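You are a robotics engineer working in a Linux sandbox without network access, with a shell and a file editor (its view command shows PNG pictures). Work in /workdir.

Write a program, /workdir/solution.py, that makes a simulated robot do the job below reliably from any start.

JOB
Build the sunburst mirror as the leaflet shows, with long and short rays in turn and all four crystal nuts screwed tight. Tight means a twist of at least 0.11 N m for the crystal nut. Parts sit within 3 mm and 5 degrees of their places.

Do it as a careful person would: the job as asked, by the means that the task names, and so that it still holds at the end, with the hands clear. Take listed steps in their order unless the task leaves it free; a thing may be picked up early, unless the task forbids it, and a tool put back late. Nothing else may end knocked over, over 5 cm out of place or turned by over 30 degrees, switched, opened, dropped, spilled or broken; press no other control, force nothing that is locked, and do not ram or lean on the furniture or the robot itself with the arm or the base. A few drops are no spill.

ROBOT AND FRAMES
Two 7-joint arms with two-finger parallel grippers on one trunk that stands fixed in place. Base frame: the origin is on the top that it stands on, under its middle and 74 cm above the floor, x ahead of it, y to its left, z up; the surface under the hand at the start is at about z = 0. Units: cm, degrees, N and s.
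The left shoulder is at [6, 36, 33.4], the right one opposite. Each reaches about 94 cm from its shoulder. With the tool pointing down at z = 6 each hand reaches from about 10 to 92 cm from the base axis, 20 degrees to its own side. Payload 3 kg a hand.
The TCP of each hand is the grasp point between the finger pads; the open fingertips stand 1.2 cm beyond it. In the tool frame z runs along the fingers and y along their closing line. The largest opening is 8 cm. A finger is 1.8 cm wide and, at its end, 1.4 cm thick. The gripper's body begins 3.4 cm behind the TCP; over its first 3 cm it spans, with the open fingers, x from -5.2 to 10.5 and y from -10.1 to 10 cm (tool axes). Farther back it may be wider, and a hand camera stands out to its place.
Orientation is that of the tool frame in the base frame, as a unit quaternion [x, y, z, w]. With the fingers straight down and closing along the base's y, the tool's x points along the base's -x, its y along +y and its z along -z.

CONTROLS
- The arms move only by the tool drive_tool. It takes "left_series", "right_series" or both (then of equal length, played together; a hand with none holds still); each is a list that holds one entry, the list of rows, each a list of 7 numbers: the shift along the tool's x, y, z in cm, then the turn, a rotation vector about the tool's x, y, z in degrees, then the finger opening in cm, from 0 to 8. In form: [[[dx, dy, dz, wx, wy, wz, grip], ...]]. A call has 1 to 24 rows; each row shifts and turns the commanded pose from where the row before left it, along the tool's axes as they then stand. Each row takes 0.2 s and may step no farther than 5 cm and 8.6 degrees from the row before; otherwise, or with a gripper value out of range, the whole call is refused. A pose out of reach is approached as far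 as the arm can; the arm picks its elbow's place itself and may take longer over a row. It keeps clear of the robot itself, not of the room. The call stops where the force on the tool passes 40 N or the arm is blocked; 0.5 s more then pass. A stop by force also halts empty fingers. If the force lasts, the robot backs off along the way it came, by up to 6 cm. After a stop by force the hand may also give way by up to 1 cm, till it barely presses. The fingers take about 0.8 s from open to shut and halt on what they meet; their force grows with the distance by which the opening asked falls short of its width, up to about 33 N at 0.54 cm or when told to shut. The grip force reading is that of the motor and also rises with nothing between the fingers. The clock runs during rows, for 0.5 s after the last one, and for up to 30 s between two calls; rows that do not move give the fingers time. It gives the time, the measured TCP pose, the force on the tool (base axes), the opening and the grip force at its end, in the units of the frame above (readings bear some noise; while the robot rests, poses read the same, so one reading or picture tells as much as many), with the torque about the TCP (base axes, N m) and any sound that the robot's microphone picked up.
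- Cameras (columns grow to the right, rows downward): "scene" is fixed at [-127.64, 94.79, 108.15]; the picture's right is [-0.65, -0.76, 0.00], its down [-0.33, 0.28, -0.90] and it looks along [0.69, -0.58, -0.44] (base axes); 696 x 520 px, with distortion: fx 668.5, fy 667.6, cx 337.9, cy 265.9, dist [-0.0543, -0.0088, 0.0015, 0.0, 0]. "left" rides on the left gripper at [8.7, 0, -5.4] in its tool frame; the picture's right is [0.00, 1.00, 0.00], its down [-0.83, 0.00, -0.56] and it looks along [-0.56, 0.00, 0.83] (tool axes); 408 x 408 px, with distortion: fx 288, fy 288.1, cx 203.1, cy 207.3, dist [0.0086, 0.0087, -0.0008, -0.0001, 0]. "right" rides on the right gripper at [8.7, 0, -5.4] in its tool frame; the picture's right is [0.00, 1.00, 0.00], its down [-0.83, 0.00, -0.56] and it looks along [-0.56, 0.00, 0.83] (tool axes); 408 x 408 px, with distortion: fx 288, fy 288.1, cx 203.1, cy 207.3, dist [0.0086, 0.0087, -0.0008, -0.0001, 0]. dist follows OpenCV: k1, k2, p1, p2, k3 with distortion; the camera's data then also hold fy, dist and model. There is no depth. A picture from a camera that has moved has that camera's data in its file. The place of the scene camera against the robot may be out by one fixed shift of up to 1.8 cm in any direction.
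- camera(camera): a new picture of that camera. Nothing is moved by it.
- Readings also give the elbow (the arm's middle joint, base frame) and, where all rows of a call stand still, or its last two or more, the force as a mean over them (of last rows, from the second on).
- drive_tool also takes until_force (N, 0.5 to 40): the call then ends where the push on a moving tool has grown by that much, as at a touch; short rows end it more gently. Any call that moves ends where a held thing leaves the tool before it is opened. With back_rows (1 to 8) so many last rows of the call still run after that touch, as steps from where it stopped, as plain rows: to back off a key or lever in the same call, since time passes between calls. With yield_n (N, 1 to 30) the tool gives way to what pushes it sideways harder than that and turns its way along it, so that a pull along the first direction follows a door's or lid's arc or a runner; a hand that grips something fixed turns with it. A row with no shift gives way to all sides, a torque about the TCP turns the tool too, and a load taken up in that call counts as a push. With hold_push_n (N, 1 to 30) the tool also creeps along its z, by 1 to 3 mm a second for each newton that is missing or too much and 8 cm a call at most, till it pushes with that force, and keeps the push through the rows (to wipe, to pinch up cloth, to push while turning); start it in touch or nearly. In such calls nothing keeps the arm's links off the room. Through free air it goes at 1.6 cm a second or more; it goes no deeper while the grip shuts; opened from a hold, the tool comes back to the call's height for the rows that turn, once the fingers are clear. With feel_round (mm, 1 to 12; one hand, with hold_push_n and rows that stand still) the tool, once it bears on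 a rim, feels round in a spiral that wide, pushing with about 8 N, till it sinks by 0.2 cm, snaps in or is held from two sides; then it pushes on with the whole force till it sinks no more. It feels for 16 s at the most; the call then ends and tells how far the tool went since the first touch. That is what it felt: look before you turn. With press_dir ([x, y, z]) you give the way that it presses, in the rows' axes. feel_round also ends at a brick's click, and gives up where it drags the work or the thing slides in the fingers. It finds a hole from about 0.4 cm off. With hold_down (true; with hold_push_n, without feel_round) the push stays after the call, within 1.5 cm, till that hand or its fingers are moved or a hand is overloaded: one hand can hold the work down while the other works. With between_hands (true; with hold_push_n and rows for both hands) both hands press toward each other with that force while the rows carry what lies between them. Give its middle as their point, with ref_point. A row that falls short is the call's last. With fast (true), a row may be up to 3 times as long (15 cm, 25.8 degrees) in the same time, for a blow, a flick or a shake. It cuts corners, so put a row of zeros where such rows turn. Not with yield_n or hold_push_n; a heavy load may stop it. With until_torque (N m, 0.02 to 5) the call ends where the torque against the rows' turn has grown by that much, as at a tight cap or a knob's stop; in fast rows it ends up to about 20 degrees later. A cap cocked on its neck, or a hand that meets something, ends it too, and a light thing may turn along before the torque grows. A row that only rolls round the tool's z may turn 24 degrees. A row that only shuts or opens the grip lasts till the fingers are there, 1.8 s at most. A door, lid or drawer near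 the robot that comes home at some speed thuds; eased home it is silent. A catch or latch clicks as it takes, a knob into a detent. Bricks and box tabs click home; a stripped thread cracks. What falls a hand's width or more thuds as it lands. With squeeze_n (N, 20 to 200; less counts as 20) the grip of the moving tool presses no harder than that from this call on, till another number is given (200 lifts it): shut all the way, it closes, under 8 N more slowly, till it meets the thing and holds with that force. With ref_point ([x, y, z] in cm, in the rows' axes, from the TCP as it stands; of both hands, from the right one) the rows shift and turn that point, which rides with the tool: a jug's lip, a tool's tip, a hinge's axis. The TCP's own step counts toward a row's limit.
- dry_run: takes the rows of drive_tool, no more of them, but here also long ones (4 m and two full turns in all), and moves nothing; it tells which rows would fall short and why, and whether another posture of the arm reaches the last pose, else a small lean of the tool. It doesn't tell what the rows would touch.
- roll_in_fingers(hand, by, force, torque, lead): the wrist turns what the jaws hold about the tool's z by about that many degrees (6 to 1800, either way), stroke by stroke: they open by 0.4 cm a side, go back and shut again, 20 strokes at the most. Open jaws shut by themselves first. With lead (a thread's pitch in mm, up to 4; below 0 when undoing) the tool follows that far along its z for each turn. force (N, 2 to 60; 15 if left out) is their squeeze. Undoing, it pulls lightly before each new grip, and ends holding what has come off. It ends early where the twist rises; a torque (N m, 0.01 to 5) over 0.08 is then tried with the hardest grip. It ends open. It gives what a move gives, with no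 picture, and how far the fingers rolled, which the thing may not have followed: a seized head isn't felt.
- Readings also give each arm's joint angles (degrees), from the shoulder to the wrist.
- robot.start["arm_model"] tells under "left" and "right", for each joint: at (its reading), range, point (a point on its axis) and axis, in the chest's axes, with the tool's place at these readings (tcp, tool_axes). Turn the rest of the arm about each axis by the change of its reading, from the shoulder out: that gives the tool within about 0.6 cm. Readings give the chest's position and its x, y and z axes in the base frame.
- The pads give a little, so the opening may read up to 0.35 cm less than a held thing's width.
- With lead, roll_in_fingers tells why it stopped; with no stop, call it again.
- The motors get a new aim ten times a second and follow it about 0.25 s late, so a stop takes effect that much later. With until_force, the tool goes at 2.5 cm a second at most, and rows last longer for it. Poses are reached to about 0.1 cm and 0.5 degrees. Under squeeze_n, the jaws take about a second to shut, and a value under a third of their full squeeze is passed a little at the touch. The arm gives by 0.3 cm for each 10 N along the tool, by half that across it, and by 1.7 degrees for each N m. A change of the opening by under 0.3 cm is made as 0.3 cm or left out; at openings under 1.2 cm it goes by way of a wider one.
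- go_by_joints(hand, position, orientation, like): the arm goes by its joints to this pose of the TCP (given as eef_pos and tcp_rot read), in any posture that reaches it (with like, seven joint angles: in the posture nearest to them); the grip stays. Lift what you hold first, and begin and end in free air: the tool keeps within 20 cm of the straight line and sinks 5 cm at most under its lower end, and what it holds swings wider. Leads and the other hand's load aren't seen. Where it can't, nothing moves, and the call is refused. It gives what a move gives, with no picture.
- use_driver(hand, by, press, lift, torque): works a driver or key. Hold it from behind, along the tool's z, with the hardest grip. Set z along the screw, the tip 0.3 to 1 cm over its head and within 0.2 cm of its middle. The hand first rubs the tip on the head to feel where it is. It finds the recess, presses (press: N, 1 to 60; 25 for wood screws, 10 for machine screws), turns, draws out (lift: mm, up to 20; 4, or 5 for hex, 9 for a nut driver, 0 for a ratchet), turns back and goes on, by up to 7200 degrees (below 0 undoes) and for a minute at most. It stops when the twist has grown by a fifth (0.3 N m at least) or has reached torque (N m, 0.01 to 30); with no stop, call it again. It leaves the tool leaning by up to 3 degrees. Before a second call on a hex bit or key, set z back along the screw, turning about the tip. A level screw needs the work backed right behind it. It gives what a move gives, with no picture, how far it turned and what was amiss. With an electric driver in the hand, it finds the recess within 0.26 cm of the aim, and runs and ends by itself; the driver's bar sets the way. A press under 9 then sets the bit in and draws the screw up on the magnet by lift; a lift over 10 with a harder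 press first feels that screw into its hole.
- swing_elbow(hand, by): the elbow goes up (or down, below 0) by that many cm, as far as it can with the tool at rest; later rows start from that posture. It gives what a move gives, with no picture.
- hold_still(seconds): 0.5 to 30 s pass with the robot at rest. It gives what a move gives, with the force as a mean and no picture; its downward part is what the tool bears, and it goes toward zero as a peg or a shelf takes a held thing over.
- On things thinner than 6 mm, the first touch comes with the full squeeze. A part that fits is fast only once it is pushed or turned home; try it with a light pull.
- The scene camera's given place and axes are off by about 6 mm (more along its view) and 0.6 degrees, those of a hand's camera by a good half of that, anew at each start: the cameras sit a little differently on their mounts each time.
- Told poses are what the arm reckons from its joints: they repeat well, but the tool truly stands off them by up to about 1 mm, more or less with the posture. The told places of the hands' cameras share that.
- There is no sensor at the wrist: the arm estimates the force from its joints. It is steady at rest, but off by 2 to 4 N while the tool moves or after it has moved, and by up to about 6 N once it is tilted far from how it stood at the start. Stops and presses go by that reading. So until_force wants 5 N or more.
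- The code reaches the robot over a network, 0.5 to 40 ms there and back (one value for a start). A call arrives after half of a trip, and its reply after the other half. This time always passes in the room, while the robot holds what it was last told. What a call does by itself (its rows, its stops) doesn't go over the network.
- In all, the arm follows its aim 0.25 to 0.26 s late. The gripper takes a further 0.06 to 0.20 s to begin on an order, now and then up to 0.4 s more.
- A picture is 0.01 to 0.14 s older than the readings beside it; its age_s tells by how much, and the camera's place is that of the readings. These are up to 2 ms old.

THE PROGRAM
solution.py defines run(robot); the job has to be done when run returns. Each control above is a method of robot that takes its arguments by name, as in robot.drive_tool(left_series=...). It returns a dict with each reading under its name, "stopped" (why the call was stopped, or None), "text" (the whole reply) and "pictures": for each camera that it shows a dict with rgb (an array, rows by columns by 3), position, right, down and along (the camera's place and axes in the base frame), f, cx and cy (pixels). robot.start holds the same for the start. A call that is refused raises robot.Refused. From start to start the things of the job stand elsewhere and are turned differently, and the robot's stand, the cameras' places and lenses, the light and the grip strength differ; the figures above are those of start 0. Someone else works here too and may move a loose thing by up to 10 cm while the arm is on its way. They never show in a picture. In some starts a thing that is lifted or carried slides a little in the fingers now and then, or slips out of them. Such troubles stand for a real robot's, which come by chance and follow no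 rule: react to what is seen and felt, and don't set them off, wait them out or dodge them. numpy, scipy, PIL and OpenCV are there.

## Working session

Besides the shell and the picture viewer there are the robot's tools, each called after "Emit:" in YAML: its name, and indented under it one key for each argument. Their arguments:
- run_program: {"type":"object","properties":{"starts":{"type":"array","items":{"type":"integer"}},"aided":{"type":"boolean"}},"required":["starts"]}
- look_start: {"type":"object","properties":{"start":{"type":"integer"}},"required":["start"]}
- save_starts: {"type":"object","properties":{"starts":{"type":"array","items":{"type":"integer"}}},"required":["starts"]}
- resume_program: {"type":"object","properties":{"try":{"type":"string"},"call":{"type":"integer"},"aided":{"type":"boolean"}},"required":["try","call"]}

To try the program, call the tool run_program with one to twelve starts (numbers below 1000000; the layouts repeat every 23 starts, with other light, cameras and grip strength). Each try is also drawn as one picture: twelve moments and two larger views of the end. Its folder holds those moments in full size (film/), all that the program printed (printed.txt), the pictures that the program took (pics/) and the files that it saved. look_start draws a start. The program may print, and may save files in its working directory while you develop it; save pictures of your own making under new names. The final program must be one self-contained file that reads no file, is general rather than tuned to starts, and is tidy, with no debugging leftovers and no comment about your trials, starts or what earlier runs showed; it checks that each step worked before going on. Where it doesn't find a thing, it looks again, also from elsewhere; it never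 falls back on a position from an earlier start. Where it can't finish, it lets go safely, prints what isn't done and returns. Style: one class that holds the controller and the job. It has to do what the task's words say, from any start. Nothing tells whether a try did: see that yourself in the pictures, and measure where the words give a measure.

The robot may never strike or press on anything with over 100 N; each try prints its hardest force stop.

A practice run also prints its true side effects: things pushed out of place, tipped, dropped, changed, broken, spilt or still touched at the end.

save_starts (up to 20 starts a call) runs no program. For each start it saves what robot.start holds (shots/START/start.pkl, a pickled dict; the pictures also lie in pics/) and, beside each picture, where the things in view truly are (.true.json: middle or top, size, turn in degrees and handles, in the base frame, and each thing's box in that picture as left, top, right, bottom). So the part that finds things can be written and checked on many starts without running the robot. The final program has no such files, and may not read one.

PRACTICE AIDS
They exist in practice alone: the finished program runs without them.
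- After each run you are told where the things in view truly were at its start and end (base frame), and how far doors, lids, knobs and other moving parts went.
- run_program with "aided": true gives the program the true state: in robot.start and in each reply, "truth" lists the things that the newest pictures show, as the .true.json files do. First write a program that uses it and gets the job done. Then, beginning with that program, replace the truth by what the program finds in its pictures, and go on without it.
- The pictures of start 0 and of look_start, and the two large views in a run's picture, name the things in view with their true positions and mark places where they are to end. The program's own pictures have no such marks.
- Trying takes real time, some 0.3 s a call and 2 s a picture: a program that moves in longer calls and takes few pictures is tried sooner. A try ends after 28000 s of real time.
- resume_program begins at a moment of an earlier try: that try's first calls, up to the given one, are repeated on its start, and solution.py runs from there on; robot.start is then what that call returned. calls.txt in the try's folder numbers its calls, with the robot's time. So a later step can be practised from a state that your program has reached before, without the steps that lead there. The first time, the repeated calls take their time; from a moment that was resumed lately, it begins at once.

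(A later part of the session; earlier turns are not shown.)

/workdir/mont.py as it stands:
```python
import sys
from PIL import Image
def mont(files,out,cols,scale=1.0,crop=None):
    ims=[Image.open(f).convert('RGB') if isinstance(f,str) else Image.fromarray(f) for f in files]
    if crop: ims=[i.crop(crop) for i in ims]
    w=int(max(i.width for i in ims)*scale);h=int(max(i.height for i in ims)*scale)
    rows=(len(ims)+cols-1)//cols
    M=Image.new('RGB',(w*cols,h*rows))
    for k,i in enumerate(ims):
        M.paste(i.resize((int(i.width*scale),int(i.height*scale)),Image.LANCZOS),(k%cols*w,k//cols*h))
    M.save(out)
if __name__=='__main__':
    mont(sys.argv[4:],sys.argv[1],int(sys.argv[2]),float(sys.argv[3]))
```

View /workdir/v/a.png

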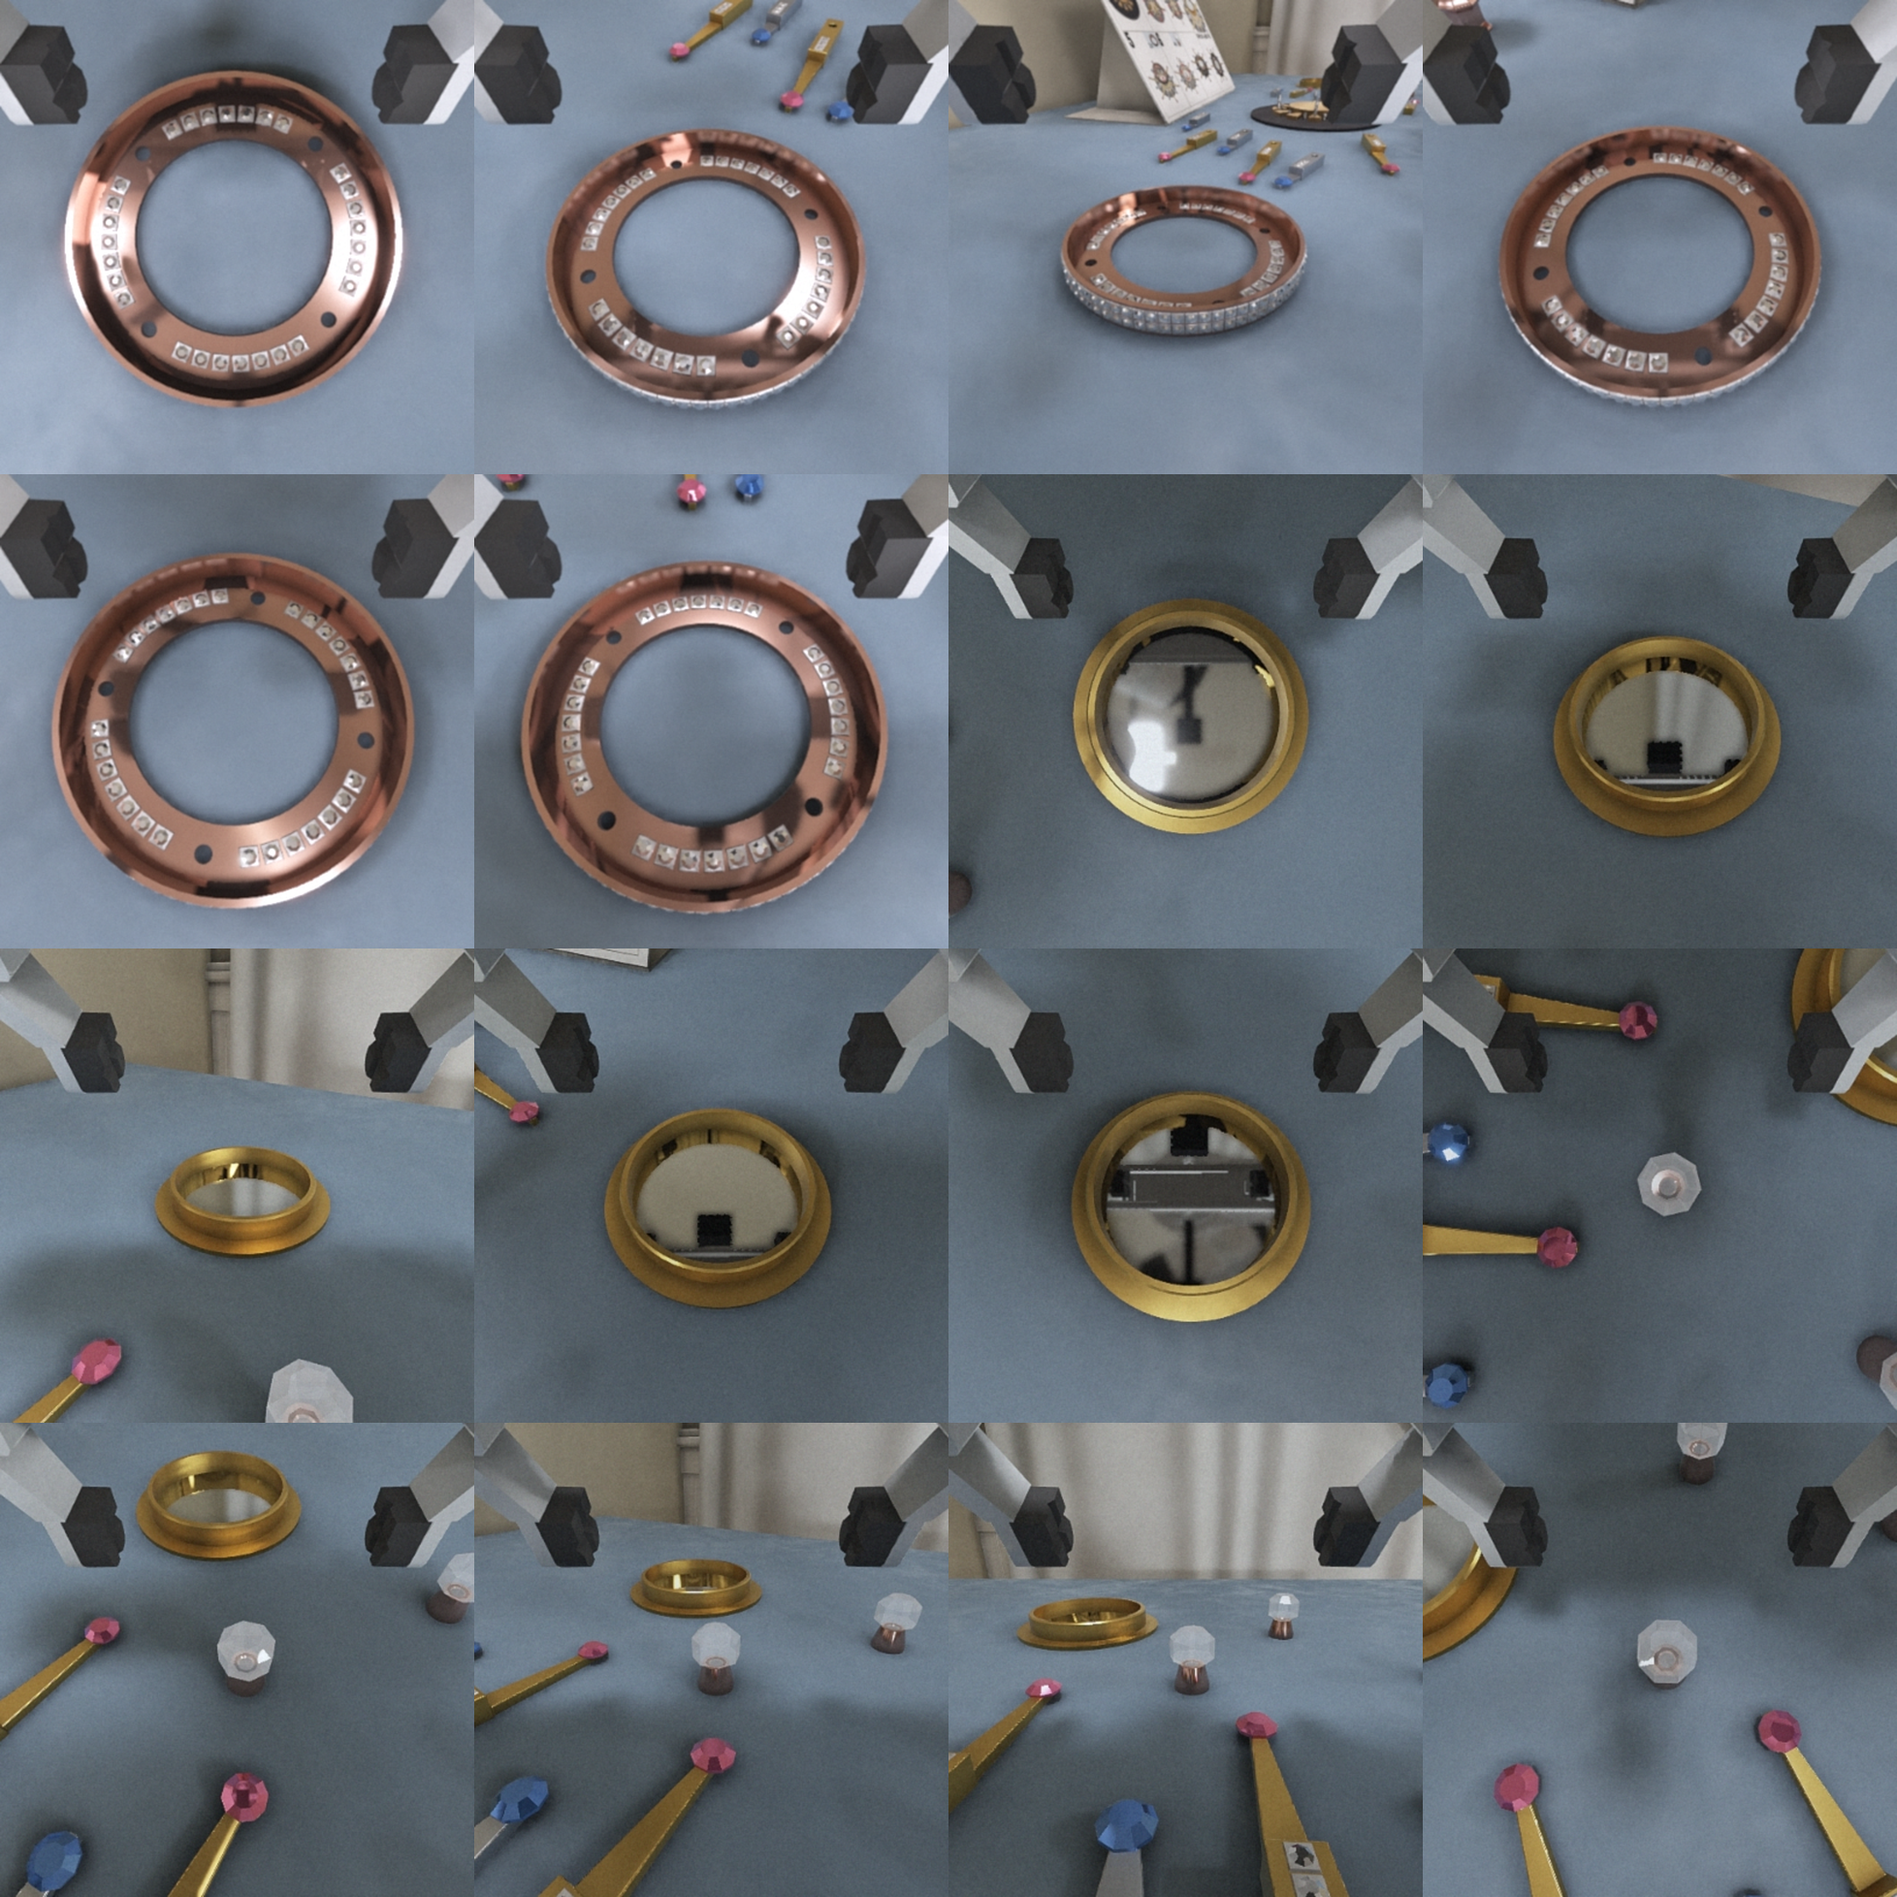

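View /workdir/v/b.png

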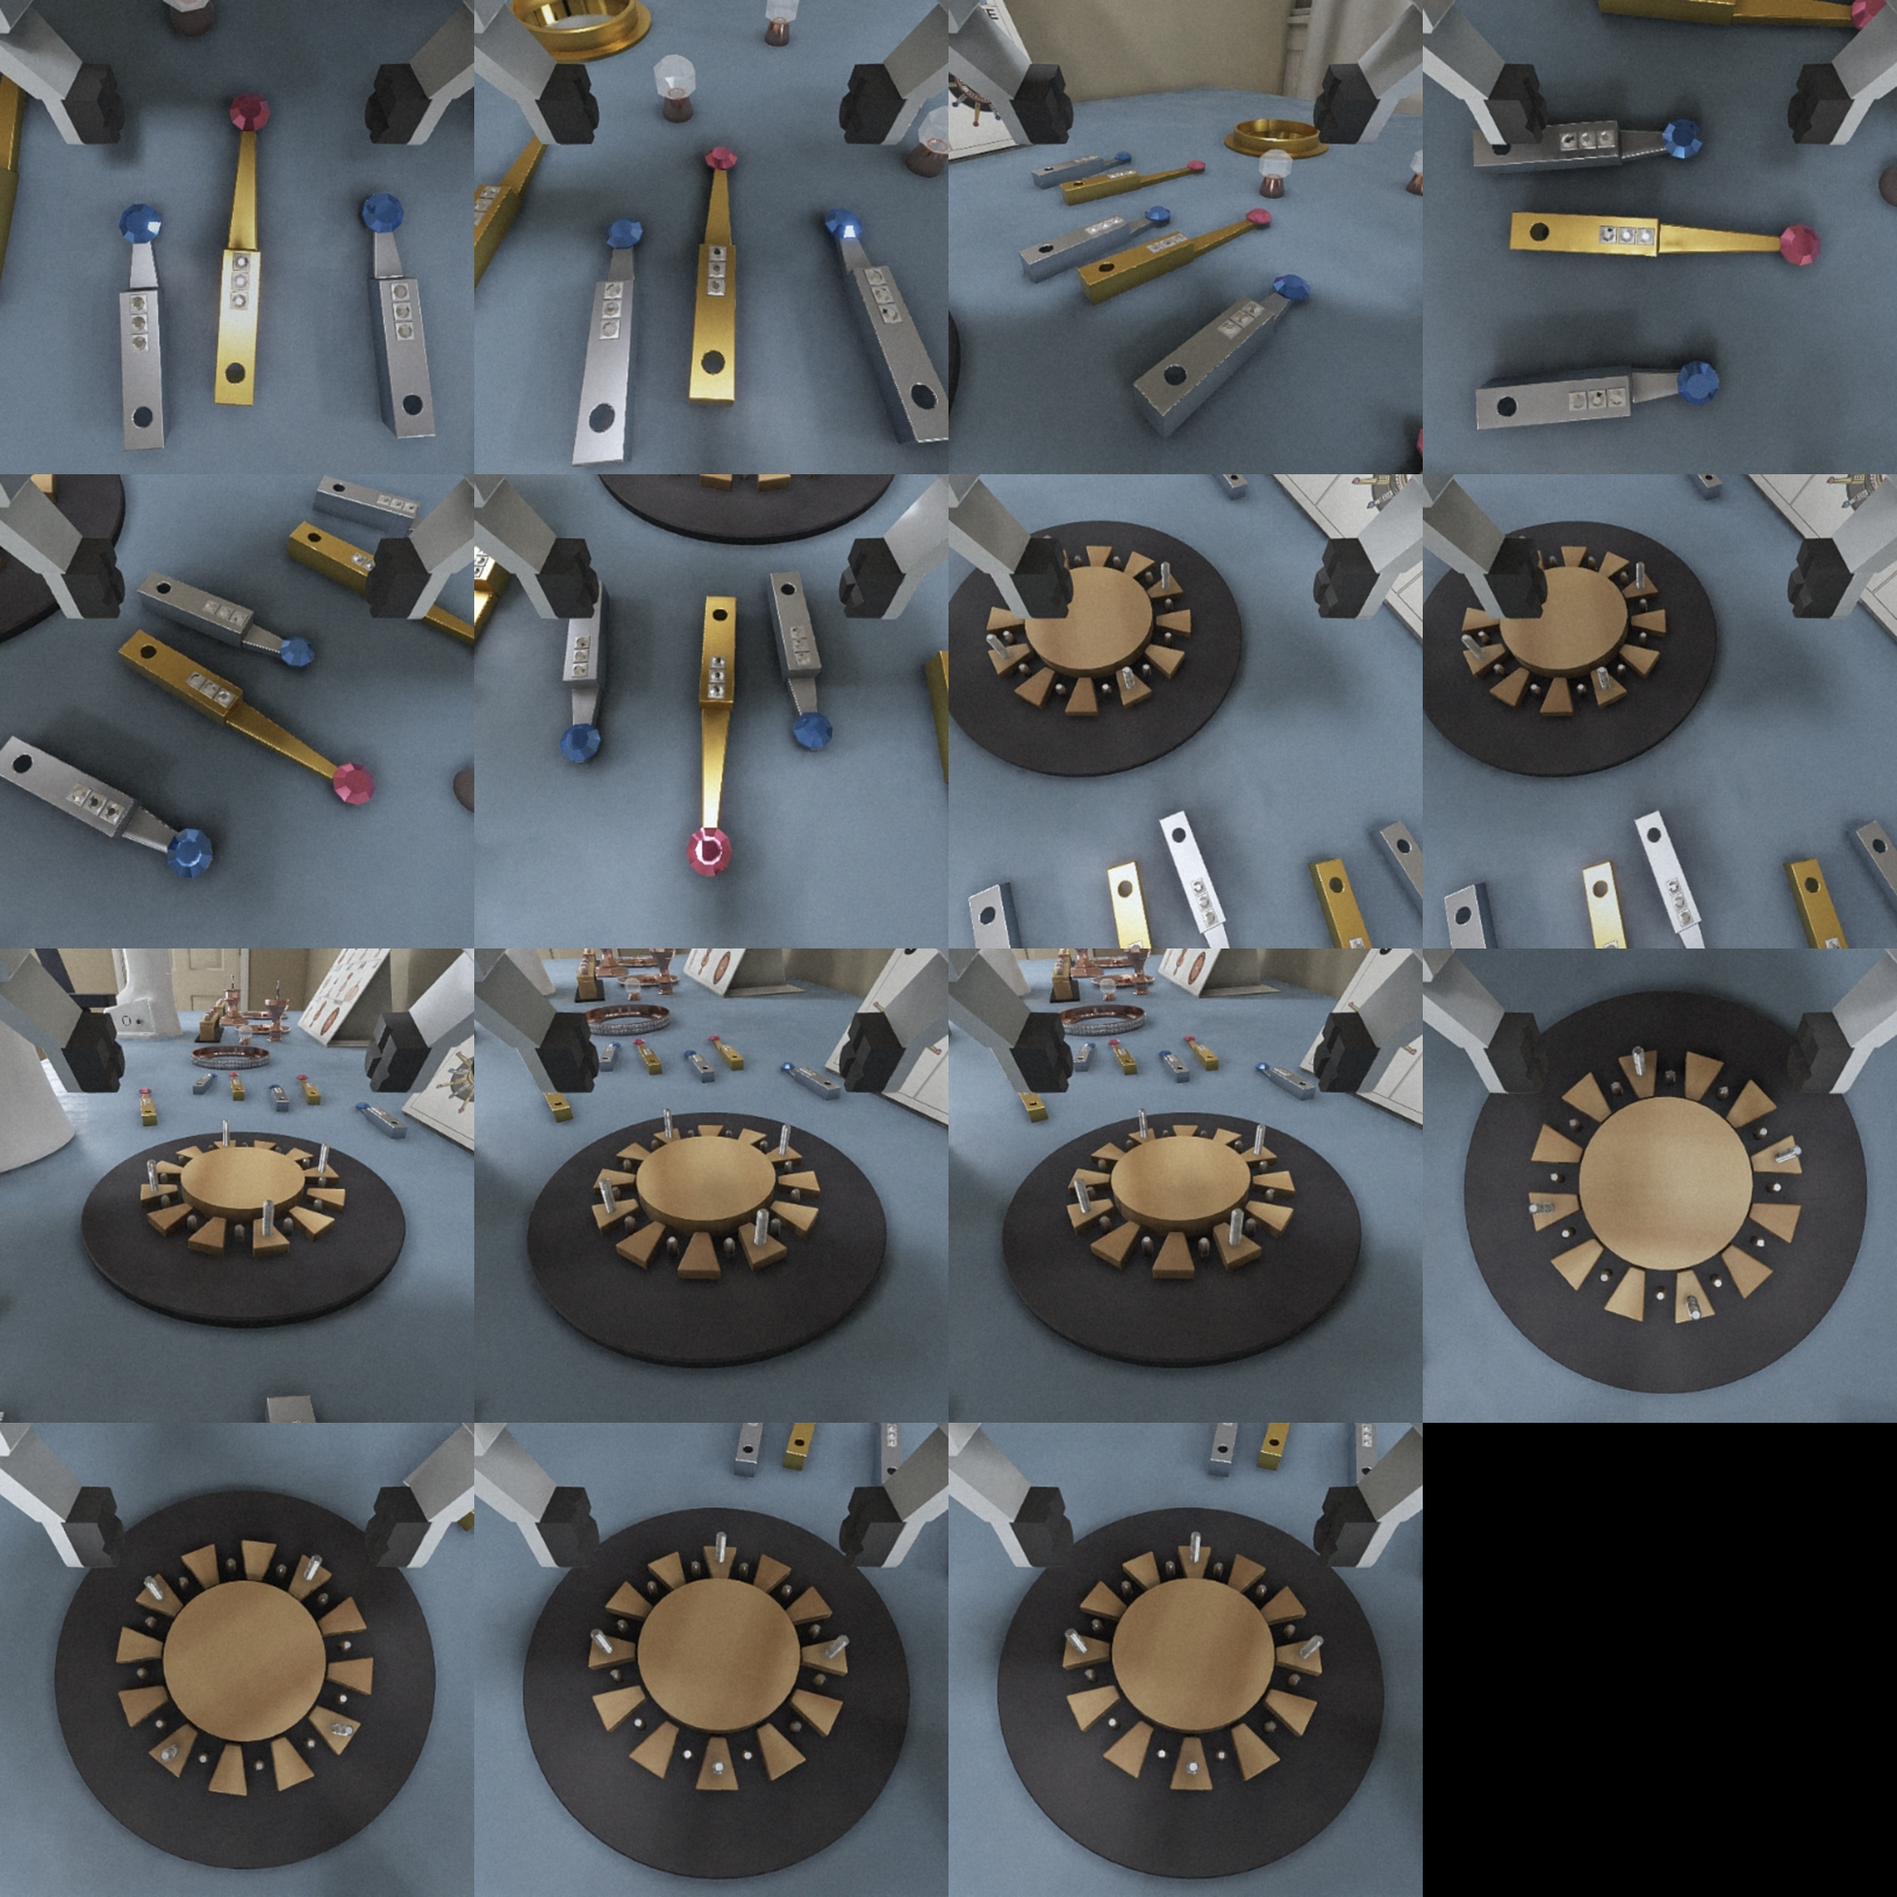

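```bash
cd /workdir; cat > dev/vis0.py <<'E'
import numpy as np, cv2, pickle
from scipy.spatial.transform import Rotation as Rot
from scipy.optimize import least_squares
from scipy.ndimage import map_coordinates, gaussian_filter
class View:
    def __init__(s,pic):
        s.rgb=pic['rgb'];s.p0=np.array(pic['position'],float)
        R=np.array([pic['right'],pic['down'],pic['along']],float).T
        u,_,vt=np.linalg.svd(R);s.R0=u@vt
        s.f=np.array([pic['f'],pic['fy']]);s.c=np.array([pic['cx'],pic['cy']]);s.d=np.array(pic['dist'])
        s.set(np.zeros(6)); s.img=gaussian_filter(s.rgb.astype(np.float32),(0.7,0.7,0))
    def set(s,e):
        s.p=s.p0+s.R0@e[:3];s.R=s.R0@Rot.from_rotvec(e[3:6],degrees=True).as_matrix()
    def proj(s,P):
        q=(np.asarray(P)-s.p)@s.R;x=q[...,0]/q[...,2];y=q[...,1]/q[...,2];r=x*x+y*y;k1,k2,p1,p2,k3=s.d
        g=1+r*(k1+r*(k2+r*k3))
        return np.stack([x*g+2*p1*x*y+p2*(r+2*x*x),y*g+p1*(r+2*y*y)+2*p2*x*y],-1)*s.f+s.c
    def ortho(s,c,z,half,res,yaw=0):
        n=int(2*half/res);g=(np.arange(n)-(n-1)/2)*res;U,V=np.meshgrid(g,-g)
        a=np.radians(yaw)
        P=np.stack([c[0]+U*np.cos(a)-V*np.sin(a),c[1]+U*np.sin(a)+V*np.cos(a),np.full_like(U,z)],-1)
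        uv=s.proj(P).astype(np.float32)
        return cv2.remap(s.rgb,uv[...,0],uv[...,1],cv2.INTER_CUBIC)
def grid(im,half,res):
    im=im.copy();n=im.shape[0]
    for k in range(-int(half),int(half)+1):
        p=int(round((n-1)/2+k/res))
        if 0<=p<n:
            im[p,::4]=(0,255,0) if k else (255,0,0);im[::4,p]=(0,255,0) if k else (255,0,0)
    return im
E
python3 - <<'E'
import sys;sys.path.insert(0,'dev')
from vis0 import *
from mont import mont
L=pickle.load(open('runs/004_start0/log.pkl','rb'))
V=[View(r['pictures'][c]) for t,c,r in L]
mont([grid(V[27].ortho([28.7,-44.5],1.2,7.5,.02,-92),7.5,.02),grid(V[16].ortho([26.7,-65.4],1.2,7.5,.02,-93),7.5,.02),grid(V[0].ortho([27,.4],.3,7.5,.02,-57),7.5,.02),grid(V[6].ortho([36.7,-85.5],1.6,7.5,.02),7.5,.02)],'v/a.png',2)
E
```

```text
(no output)
```

View /workdir/v/a.png

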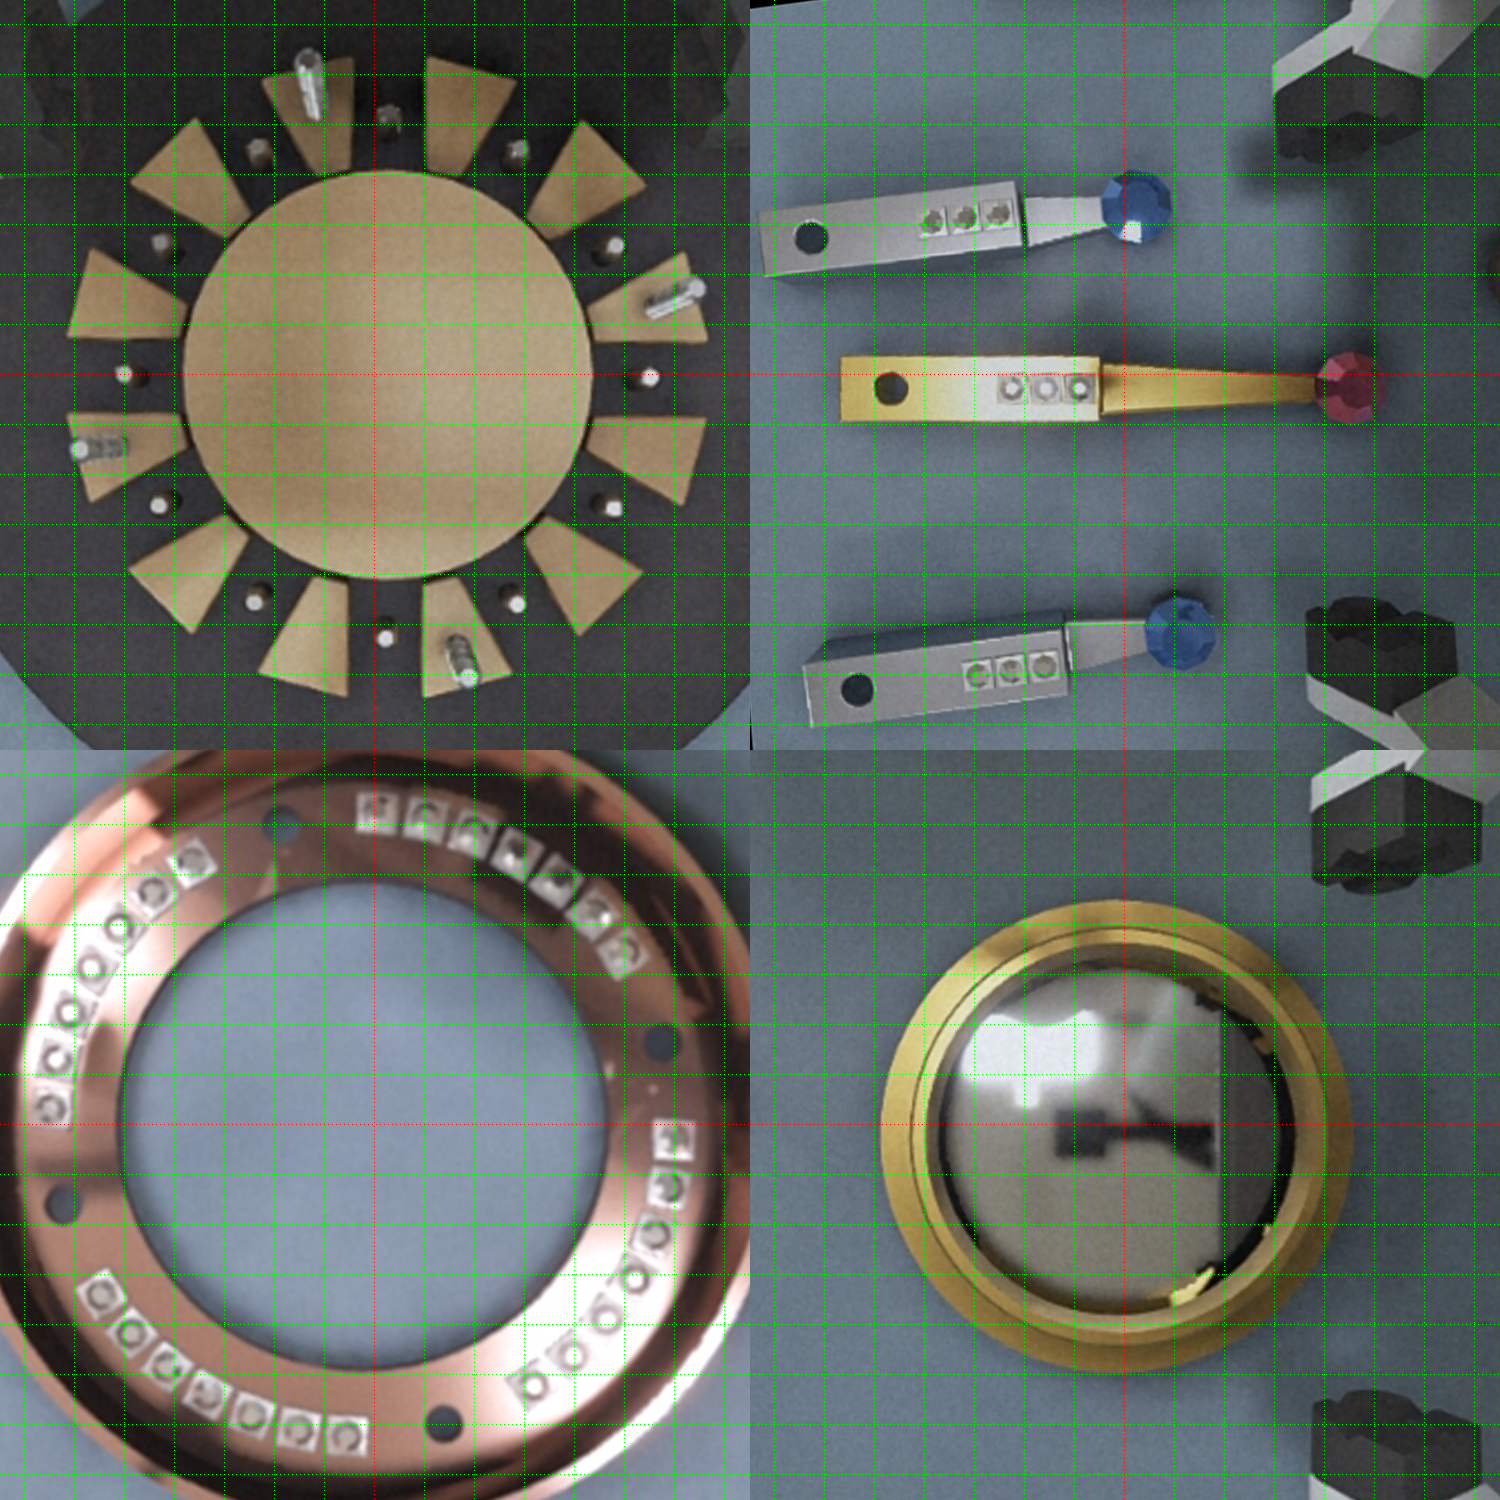

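```bash
cd /workdir; cat > dev/geo.py <<'E'
import sys;sys.path.insert(0,'dev');sys.path.insert(0,'.')
from vis0 import *
from mont import mont
L=pickle.load(open('runs/004_start0/log.pkl','rb'))+pickle.load(open('runs/003_start0/log.pkl','rb'))[9:]
V=[View(r['pictures'][c]) for t,c,r in L]
def circ(r,z,n=72,sg=1,c=(0,0)):
    a=np.arange(n)*2*np.pi/n;N=np.stack([np.cos(a),np.sin(a),0*a],1)
    return N*r+[c[0],c[1],z],N*sg
def seg(a,b,nrm,n):
    t=(np.arange(n)+1)/(n+1);return np.array(a)+t[:,None]*(np.array(b)-a),np.tile(nrm,(n,1)).astype(float)
def rz(a): return Rot.from_euler('z',a,degrees=True).as_matrix()
def fit(model,g0,views,fixed=(),e0=None,ranges=(10,6,3,2,2),out='v/a.png',show=None,crop=None,sc=2):
    g=dict(g0)
    for i in range(6): g.setdefault('e%d'%i,0. if e0 is None else e0[i])
    if e0 is not None: fixed=list(fixed)+['e%d'%i for i in range(6)]
    keys=[k for k in g if k not in fixed]
    def world(g):
        parts=model(g);R=rz(g.get('yaw',0))
        P=np.vstack([p[0] for p in parts])@R.T+[g['x'],g['y'],0];N=np.vstack([p[1] for p in parts])@R.T
        return P,N,np.concatenate([[p[2]]*len(p[0]) for p in parts])
    for rg in ranges:
        P,N,M=world(g);e=np.array([g['e%d'%i] for i in range(6)]);obs=[]
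        for v in views:
            v.set(e);uv=v.proj(P);T=np.cross([0,0,1.],N);t=v.proj(P+T*.01)-uv;t/=np.linalg.norm(t,axis=1)[:,None];n=t[:,::-1]*[1,-1]
            face=((v.p-P)*N).sum(1)
            ok=(uv>8).all(1)&(uv<400).all(1)&~((uv[:,1]>275)&(abs(uv[:,0]-204)>90))&((M==0)|(face*M>0))
            s=np.arange(-rg-1,rg+1.01,.25);S=uv[:,None]+n[:,None]*s[None,:,None]
            I=np.stack([map_coordinates(v.img[...,c],[S[...,1],S[...,0]],order=1) for c in range(3)],-1)
            G=np.linalg.norm(I[:,4:]-I[:,:-4],axis=-1);k=G.argmax(1);ok&=(k>0)&(k<G.shape[1]-1)&(G.max(1)>4)
            k=np.clip(k,1,G.shape[1]-2);i=np.arange(len(k));a,b,c=G[i,k-1],G[i,k],G[i,k+1]
            d=s[k+2]+.25*.5*(a-c)/(a-2*b+c-1e-9)
            obs.append((ok,(uv+n*d[:,None])[ok],n[ok]))
        def res(x):
            h=dict(g);h.update(zip(keys,x));P,N,M=world(h);e=np.array([h['e%d'%i] for i in range(6)]);r=[]
            for v,(ok,q,n) in zip(views,obs):
                v.set(e);r.append(((v.proj(P[ok])-q)*n).sum(1))
            return np.concatenate(r)
        o=least_squares(res,[g[k] for k in keys],loss='cauchy',f_scale=max(.4,rg/6));g.update(zip(keys,o.x))
    sd=np.sqrt(np.diag(np.linalg.pinv(o.jac.T@o.jac)))*.4
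    print('med',np.median(abs(o.fun)).round(3),len(o.fun),' '.join('%s=%.3f(%.3f)'%(k,g[k],s) for k,s in zip(keys,sd)))
    P,N,M=world(g);ims=[]
    for j,(v,(ok,q,n)) in enumerate(zip(views,obs)):
        v.set(np.array([g['e%d'%i] for i in range(6)]))
        im=cv2.resize(v.rgb,None,fx=sc,fy=sc,interpolation=cv2.INTER_CUBIC)
        for u,k in zip(v.proj(P),ok): cv2.circle(im,tuple(np.round((u+.5)*sc-.5).astype(int).tolist()),1,(0,255,0) if k else (255,0,0),-1)
        if show is None or j in show: ims.append(im[::-1,::-1].copy())
    mont(ims,out,2)
    return g
if __name__=='__main__':
    def disc(g):
        parts=[(*circ(g['rp'],g['zp']),-1),(*circ(g['rh'],g['zh']),0)]
        for k in range(12):
            R=rz(30*k)
            for sg in(1,-1):
                p,n=seg([4.3,sg*g['w'],g['zw']],[6.3,sg*g['w'],g['zw']],[0,-sg,0],5);parts.append((p@R.T,n@R.T,-1))
            R=rz(30*k+15);p,n=seg([g['ro'],-.8,g['zw']],[g['ro'],.8,g['zw']],[1,0,0],4);parts.append((p@R.T,n@R.T,-1))
        return parts
    g=fit(disc,dict(x=28.7,y=-44.5,yaw=-92,rp=10.2,zp=.6,rh=3.95,zh=1.7,w=.76,zw=1.2,ro=6.4),[V[i] for i in(22,24,25,27,28,29,35,36,37)],ranges=(8,6,5,4,3,2,2,2),show=(1,2,3,5))
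E
python3 dev/geo.py
```

```text
med 0.229 1862 x=28.737(0.002) y=-44.552(0.002) yaw=-92.583(0.038) rp=10.172(0.007) zp=0.459(0.009) rh=4.051(0.003) zh=1.773(0.007) w=0.776(0.003) zw=1.196(0.007) ro=6.583(0.005) e0=0.272(0.010) e1=0.043(0.009) e2=-0.440(0.012) e3=-0.115(0.022) e4=-0.113(0.029) e5=0.197(0.029)
```

View /workdir/v/a.png

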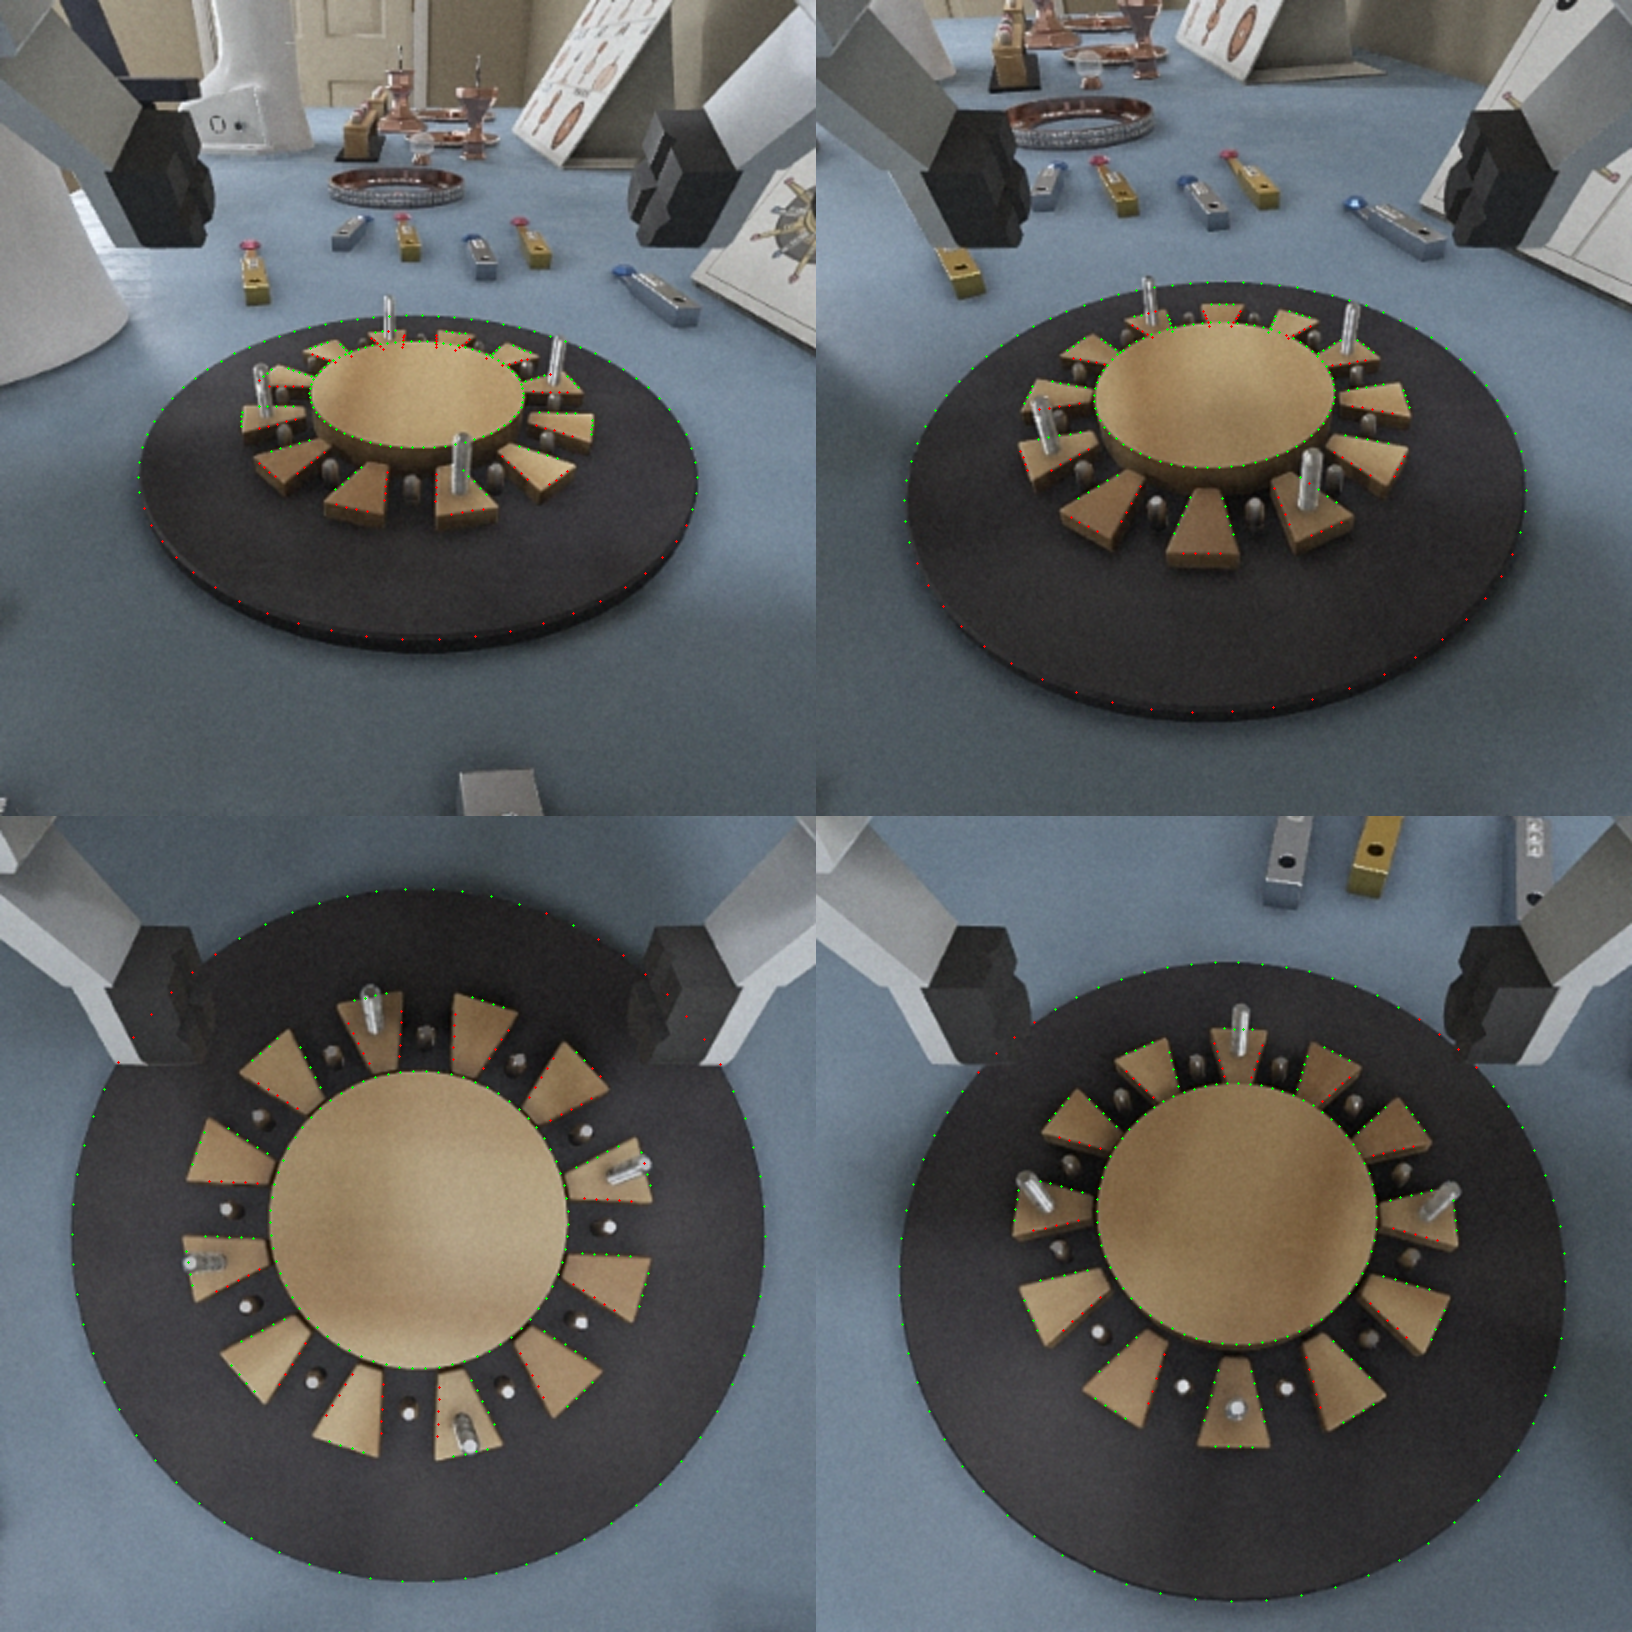

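```bash
cd /workdir; cat > dev/geo2.py <<'E'
from geo import *
e=np.array([.272,.043,-.44,-.115,-.113,.197])
def ray(g):
    z=g['z'];w=g['w']
    return [(*seg([g['a'],w,z],[g['b'],w,z],[0,1,0],14),-1),(*seg([g['a'],-w,z],[g['b'],-w,z],[0,-1,0],14),-1),(*seg([g['a'],-w,z],[g['a'],w,z],[-1,0,0],5),-1),(*seg([g['b'],-w,z],[g['b'],w,z],[1,0,0],5),0),
      (*circ(g['rh'],z,16,-1),0),(*circ(g['rg'],g['zg'],20,1,(g['xg'],0)),0)]
vs=[V[i] for i in(16,17,19,20,21,31,32)]
g=fit(ray,dict(x=26.95,y=-60.5,yaw=-93,z=1.2,w=.65,a=-1,b=4.2,rh=.33,rg=.72,zg=.9,xg=9.9),vs,e0=e,ranges=(6,4,3,2,2),out='v/r.png',show=(0,2))
g=fit(ray,dict(x=30.17,y=-59.0,yaw=-86,z=1.2,w=.65,a=-1,b=4.2,rh=.33,rg=.72,zg=.9,xg=7),vs,e0=e,ranges=(6,4,3,2,2),out='v/r2.png',show=(0,2))
def mir(g):
    return [(*circ(g['rf'],g['zf']),0),(*circ(g['ro'],g['zo']),0),(*circ(g['ri'],g['zi'],72,-1),0)]
g=fit(mir,dict(x=36.7,y=-85.5,rf=5.3,zf=.25,ro=4.3,zo=1.6,ri=3.95,zi=1.6),[V[i] for i in(6,7,8,9,10)],e0=e,ranges=(3,2,2),out='v/m.png',show=(1,2))
def bez(g):
    return [(*circ(g['ro'],g['zo']),-1),(*circ(g['rw'],g['zo'],72,-1),0),(*circ(g['ri'],g['zi'],72,-1),-1)]+[(*circ(g['rh'],g['zi'],12,-1,g['rs']*rz(15+90*k)[:2,0]),0) for k in range(4)]
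g=fit(bez,dict(x=27,y=.4,yaw=-57,ro=7.1,zo=1.6,rw=6.8,ri=4.6,zi=.3,rh=.36,rs=5.8),V[:6]+[V[38]],ranges=(8,6,4,3,2,2),out='v/z.png',show=(1,2))
from PIL import Image
mont(['v/r.png','v/m.png','v/z.png'],'v/a.png',1,.8)
for v in V: v.set(e)
ims=[]
# side rectification: vertical planes through a thing, facing the camera
def side(v,c,half,res):
    d=np.array([c[0],c[1],0])-v.p;d[2]=0;d/=np.linalg.norm(d);u=np.array([d[1],-d[0],0])
    n=int(2*half/res);g=(np.arange(n)-(n-1)/2)*res;U,W=np.meshgrid(g,-g)
    P=np.array([c[0],c[1],2.])+U[...,None]*u+W[...,None]*[0,0,1.];uv=v.proj(P).astype(np.float32)
    return grid(cv2.remap(v.rgb,uv[...,0],uv[...,1],cv2.INTER_CUBIC),half,res)
D=np.array([28.737,-44.552])
ims=[side(V[14],[28.8,-74.8],2.5,.01),side(V[13],[28.8,-74.8],2.5,.01),grid(V[11].ortho([28.8,-74.8],2.2,2.5,.01,-54),2.5,.01),side(V[24],D+5.75*rz(-92.58+15)[:2,0],2.5,.01),side(V[25],D+5.2*rz(-92.58)[:2,0],2.5,.01),
 grid(V[27].ortho(D+5.2*rz(-92.58+270)[:2,0],1.3,2.5,.01,-92.58),2.5,.01)]
mont(ims,'v/b.png',3)
E
python3 dev/geo2.py
```

```text
med 0.517 453 x=26.948(0.003) y=-60.594(0.005) yaw=-93.168(0.041) z=1.090(0.011) w=0.684(0.003) a=-1.059(0.009) b=4.381(0.009) rh=0.345(0.004) rg=0.790(0.004) zg=0.488(0.019) xg=9.914(0.010)
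med 0.495 372 x=30.186(0.006) y=-59.103(0.006) yaw=-86.127(0.084) z=1.090(0.011) w=0.673(0.007) a=-1.061(0.009) b=4.394(0.011) rh=0.340(0.004) rg=0.786(0.004) zg=0.477(0.019) xg=6.903(0.008)
med 0.458 966 x=36.700(0.002) y=-85.513(0.002) rf=5.341(0.003) zf=0.255(0.007) ro=4.359(0.003) zo=1.401(0.007) ri=4.036(0.003) zi=1.577(0.006)
med 0.668 806 x=27.060(0.004) y=0.332(0.004) yaw=-59.377(0.201) ro=6.539(0.021) zo=1.076(0.011) rw=6.535(0.021) ri=4.667(0.018) zi=-0.155(0.017) rh=0.353(0.005) rs=5.186(0.018) e0=0.802(0.032) e1=-0.134(0.018) e2=1.811(0.049) e3=0.619(0.063) e4=-2.475(0.112) e5=2.330(0.168)
```

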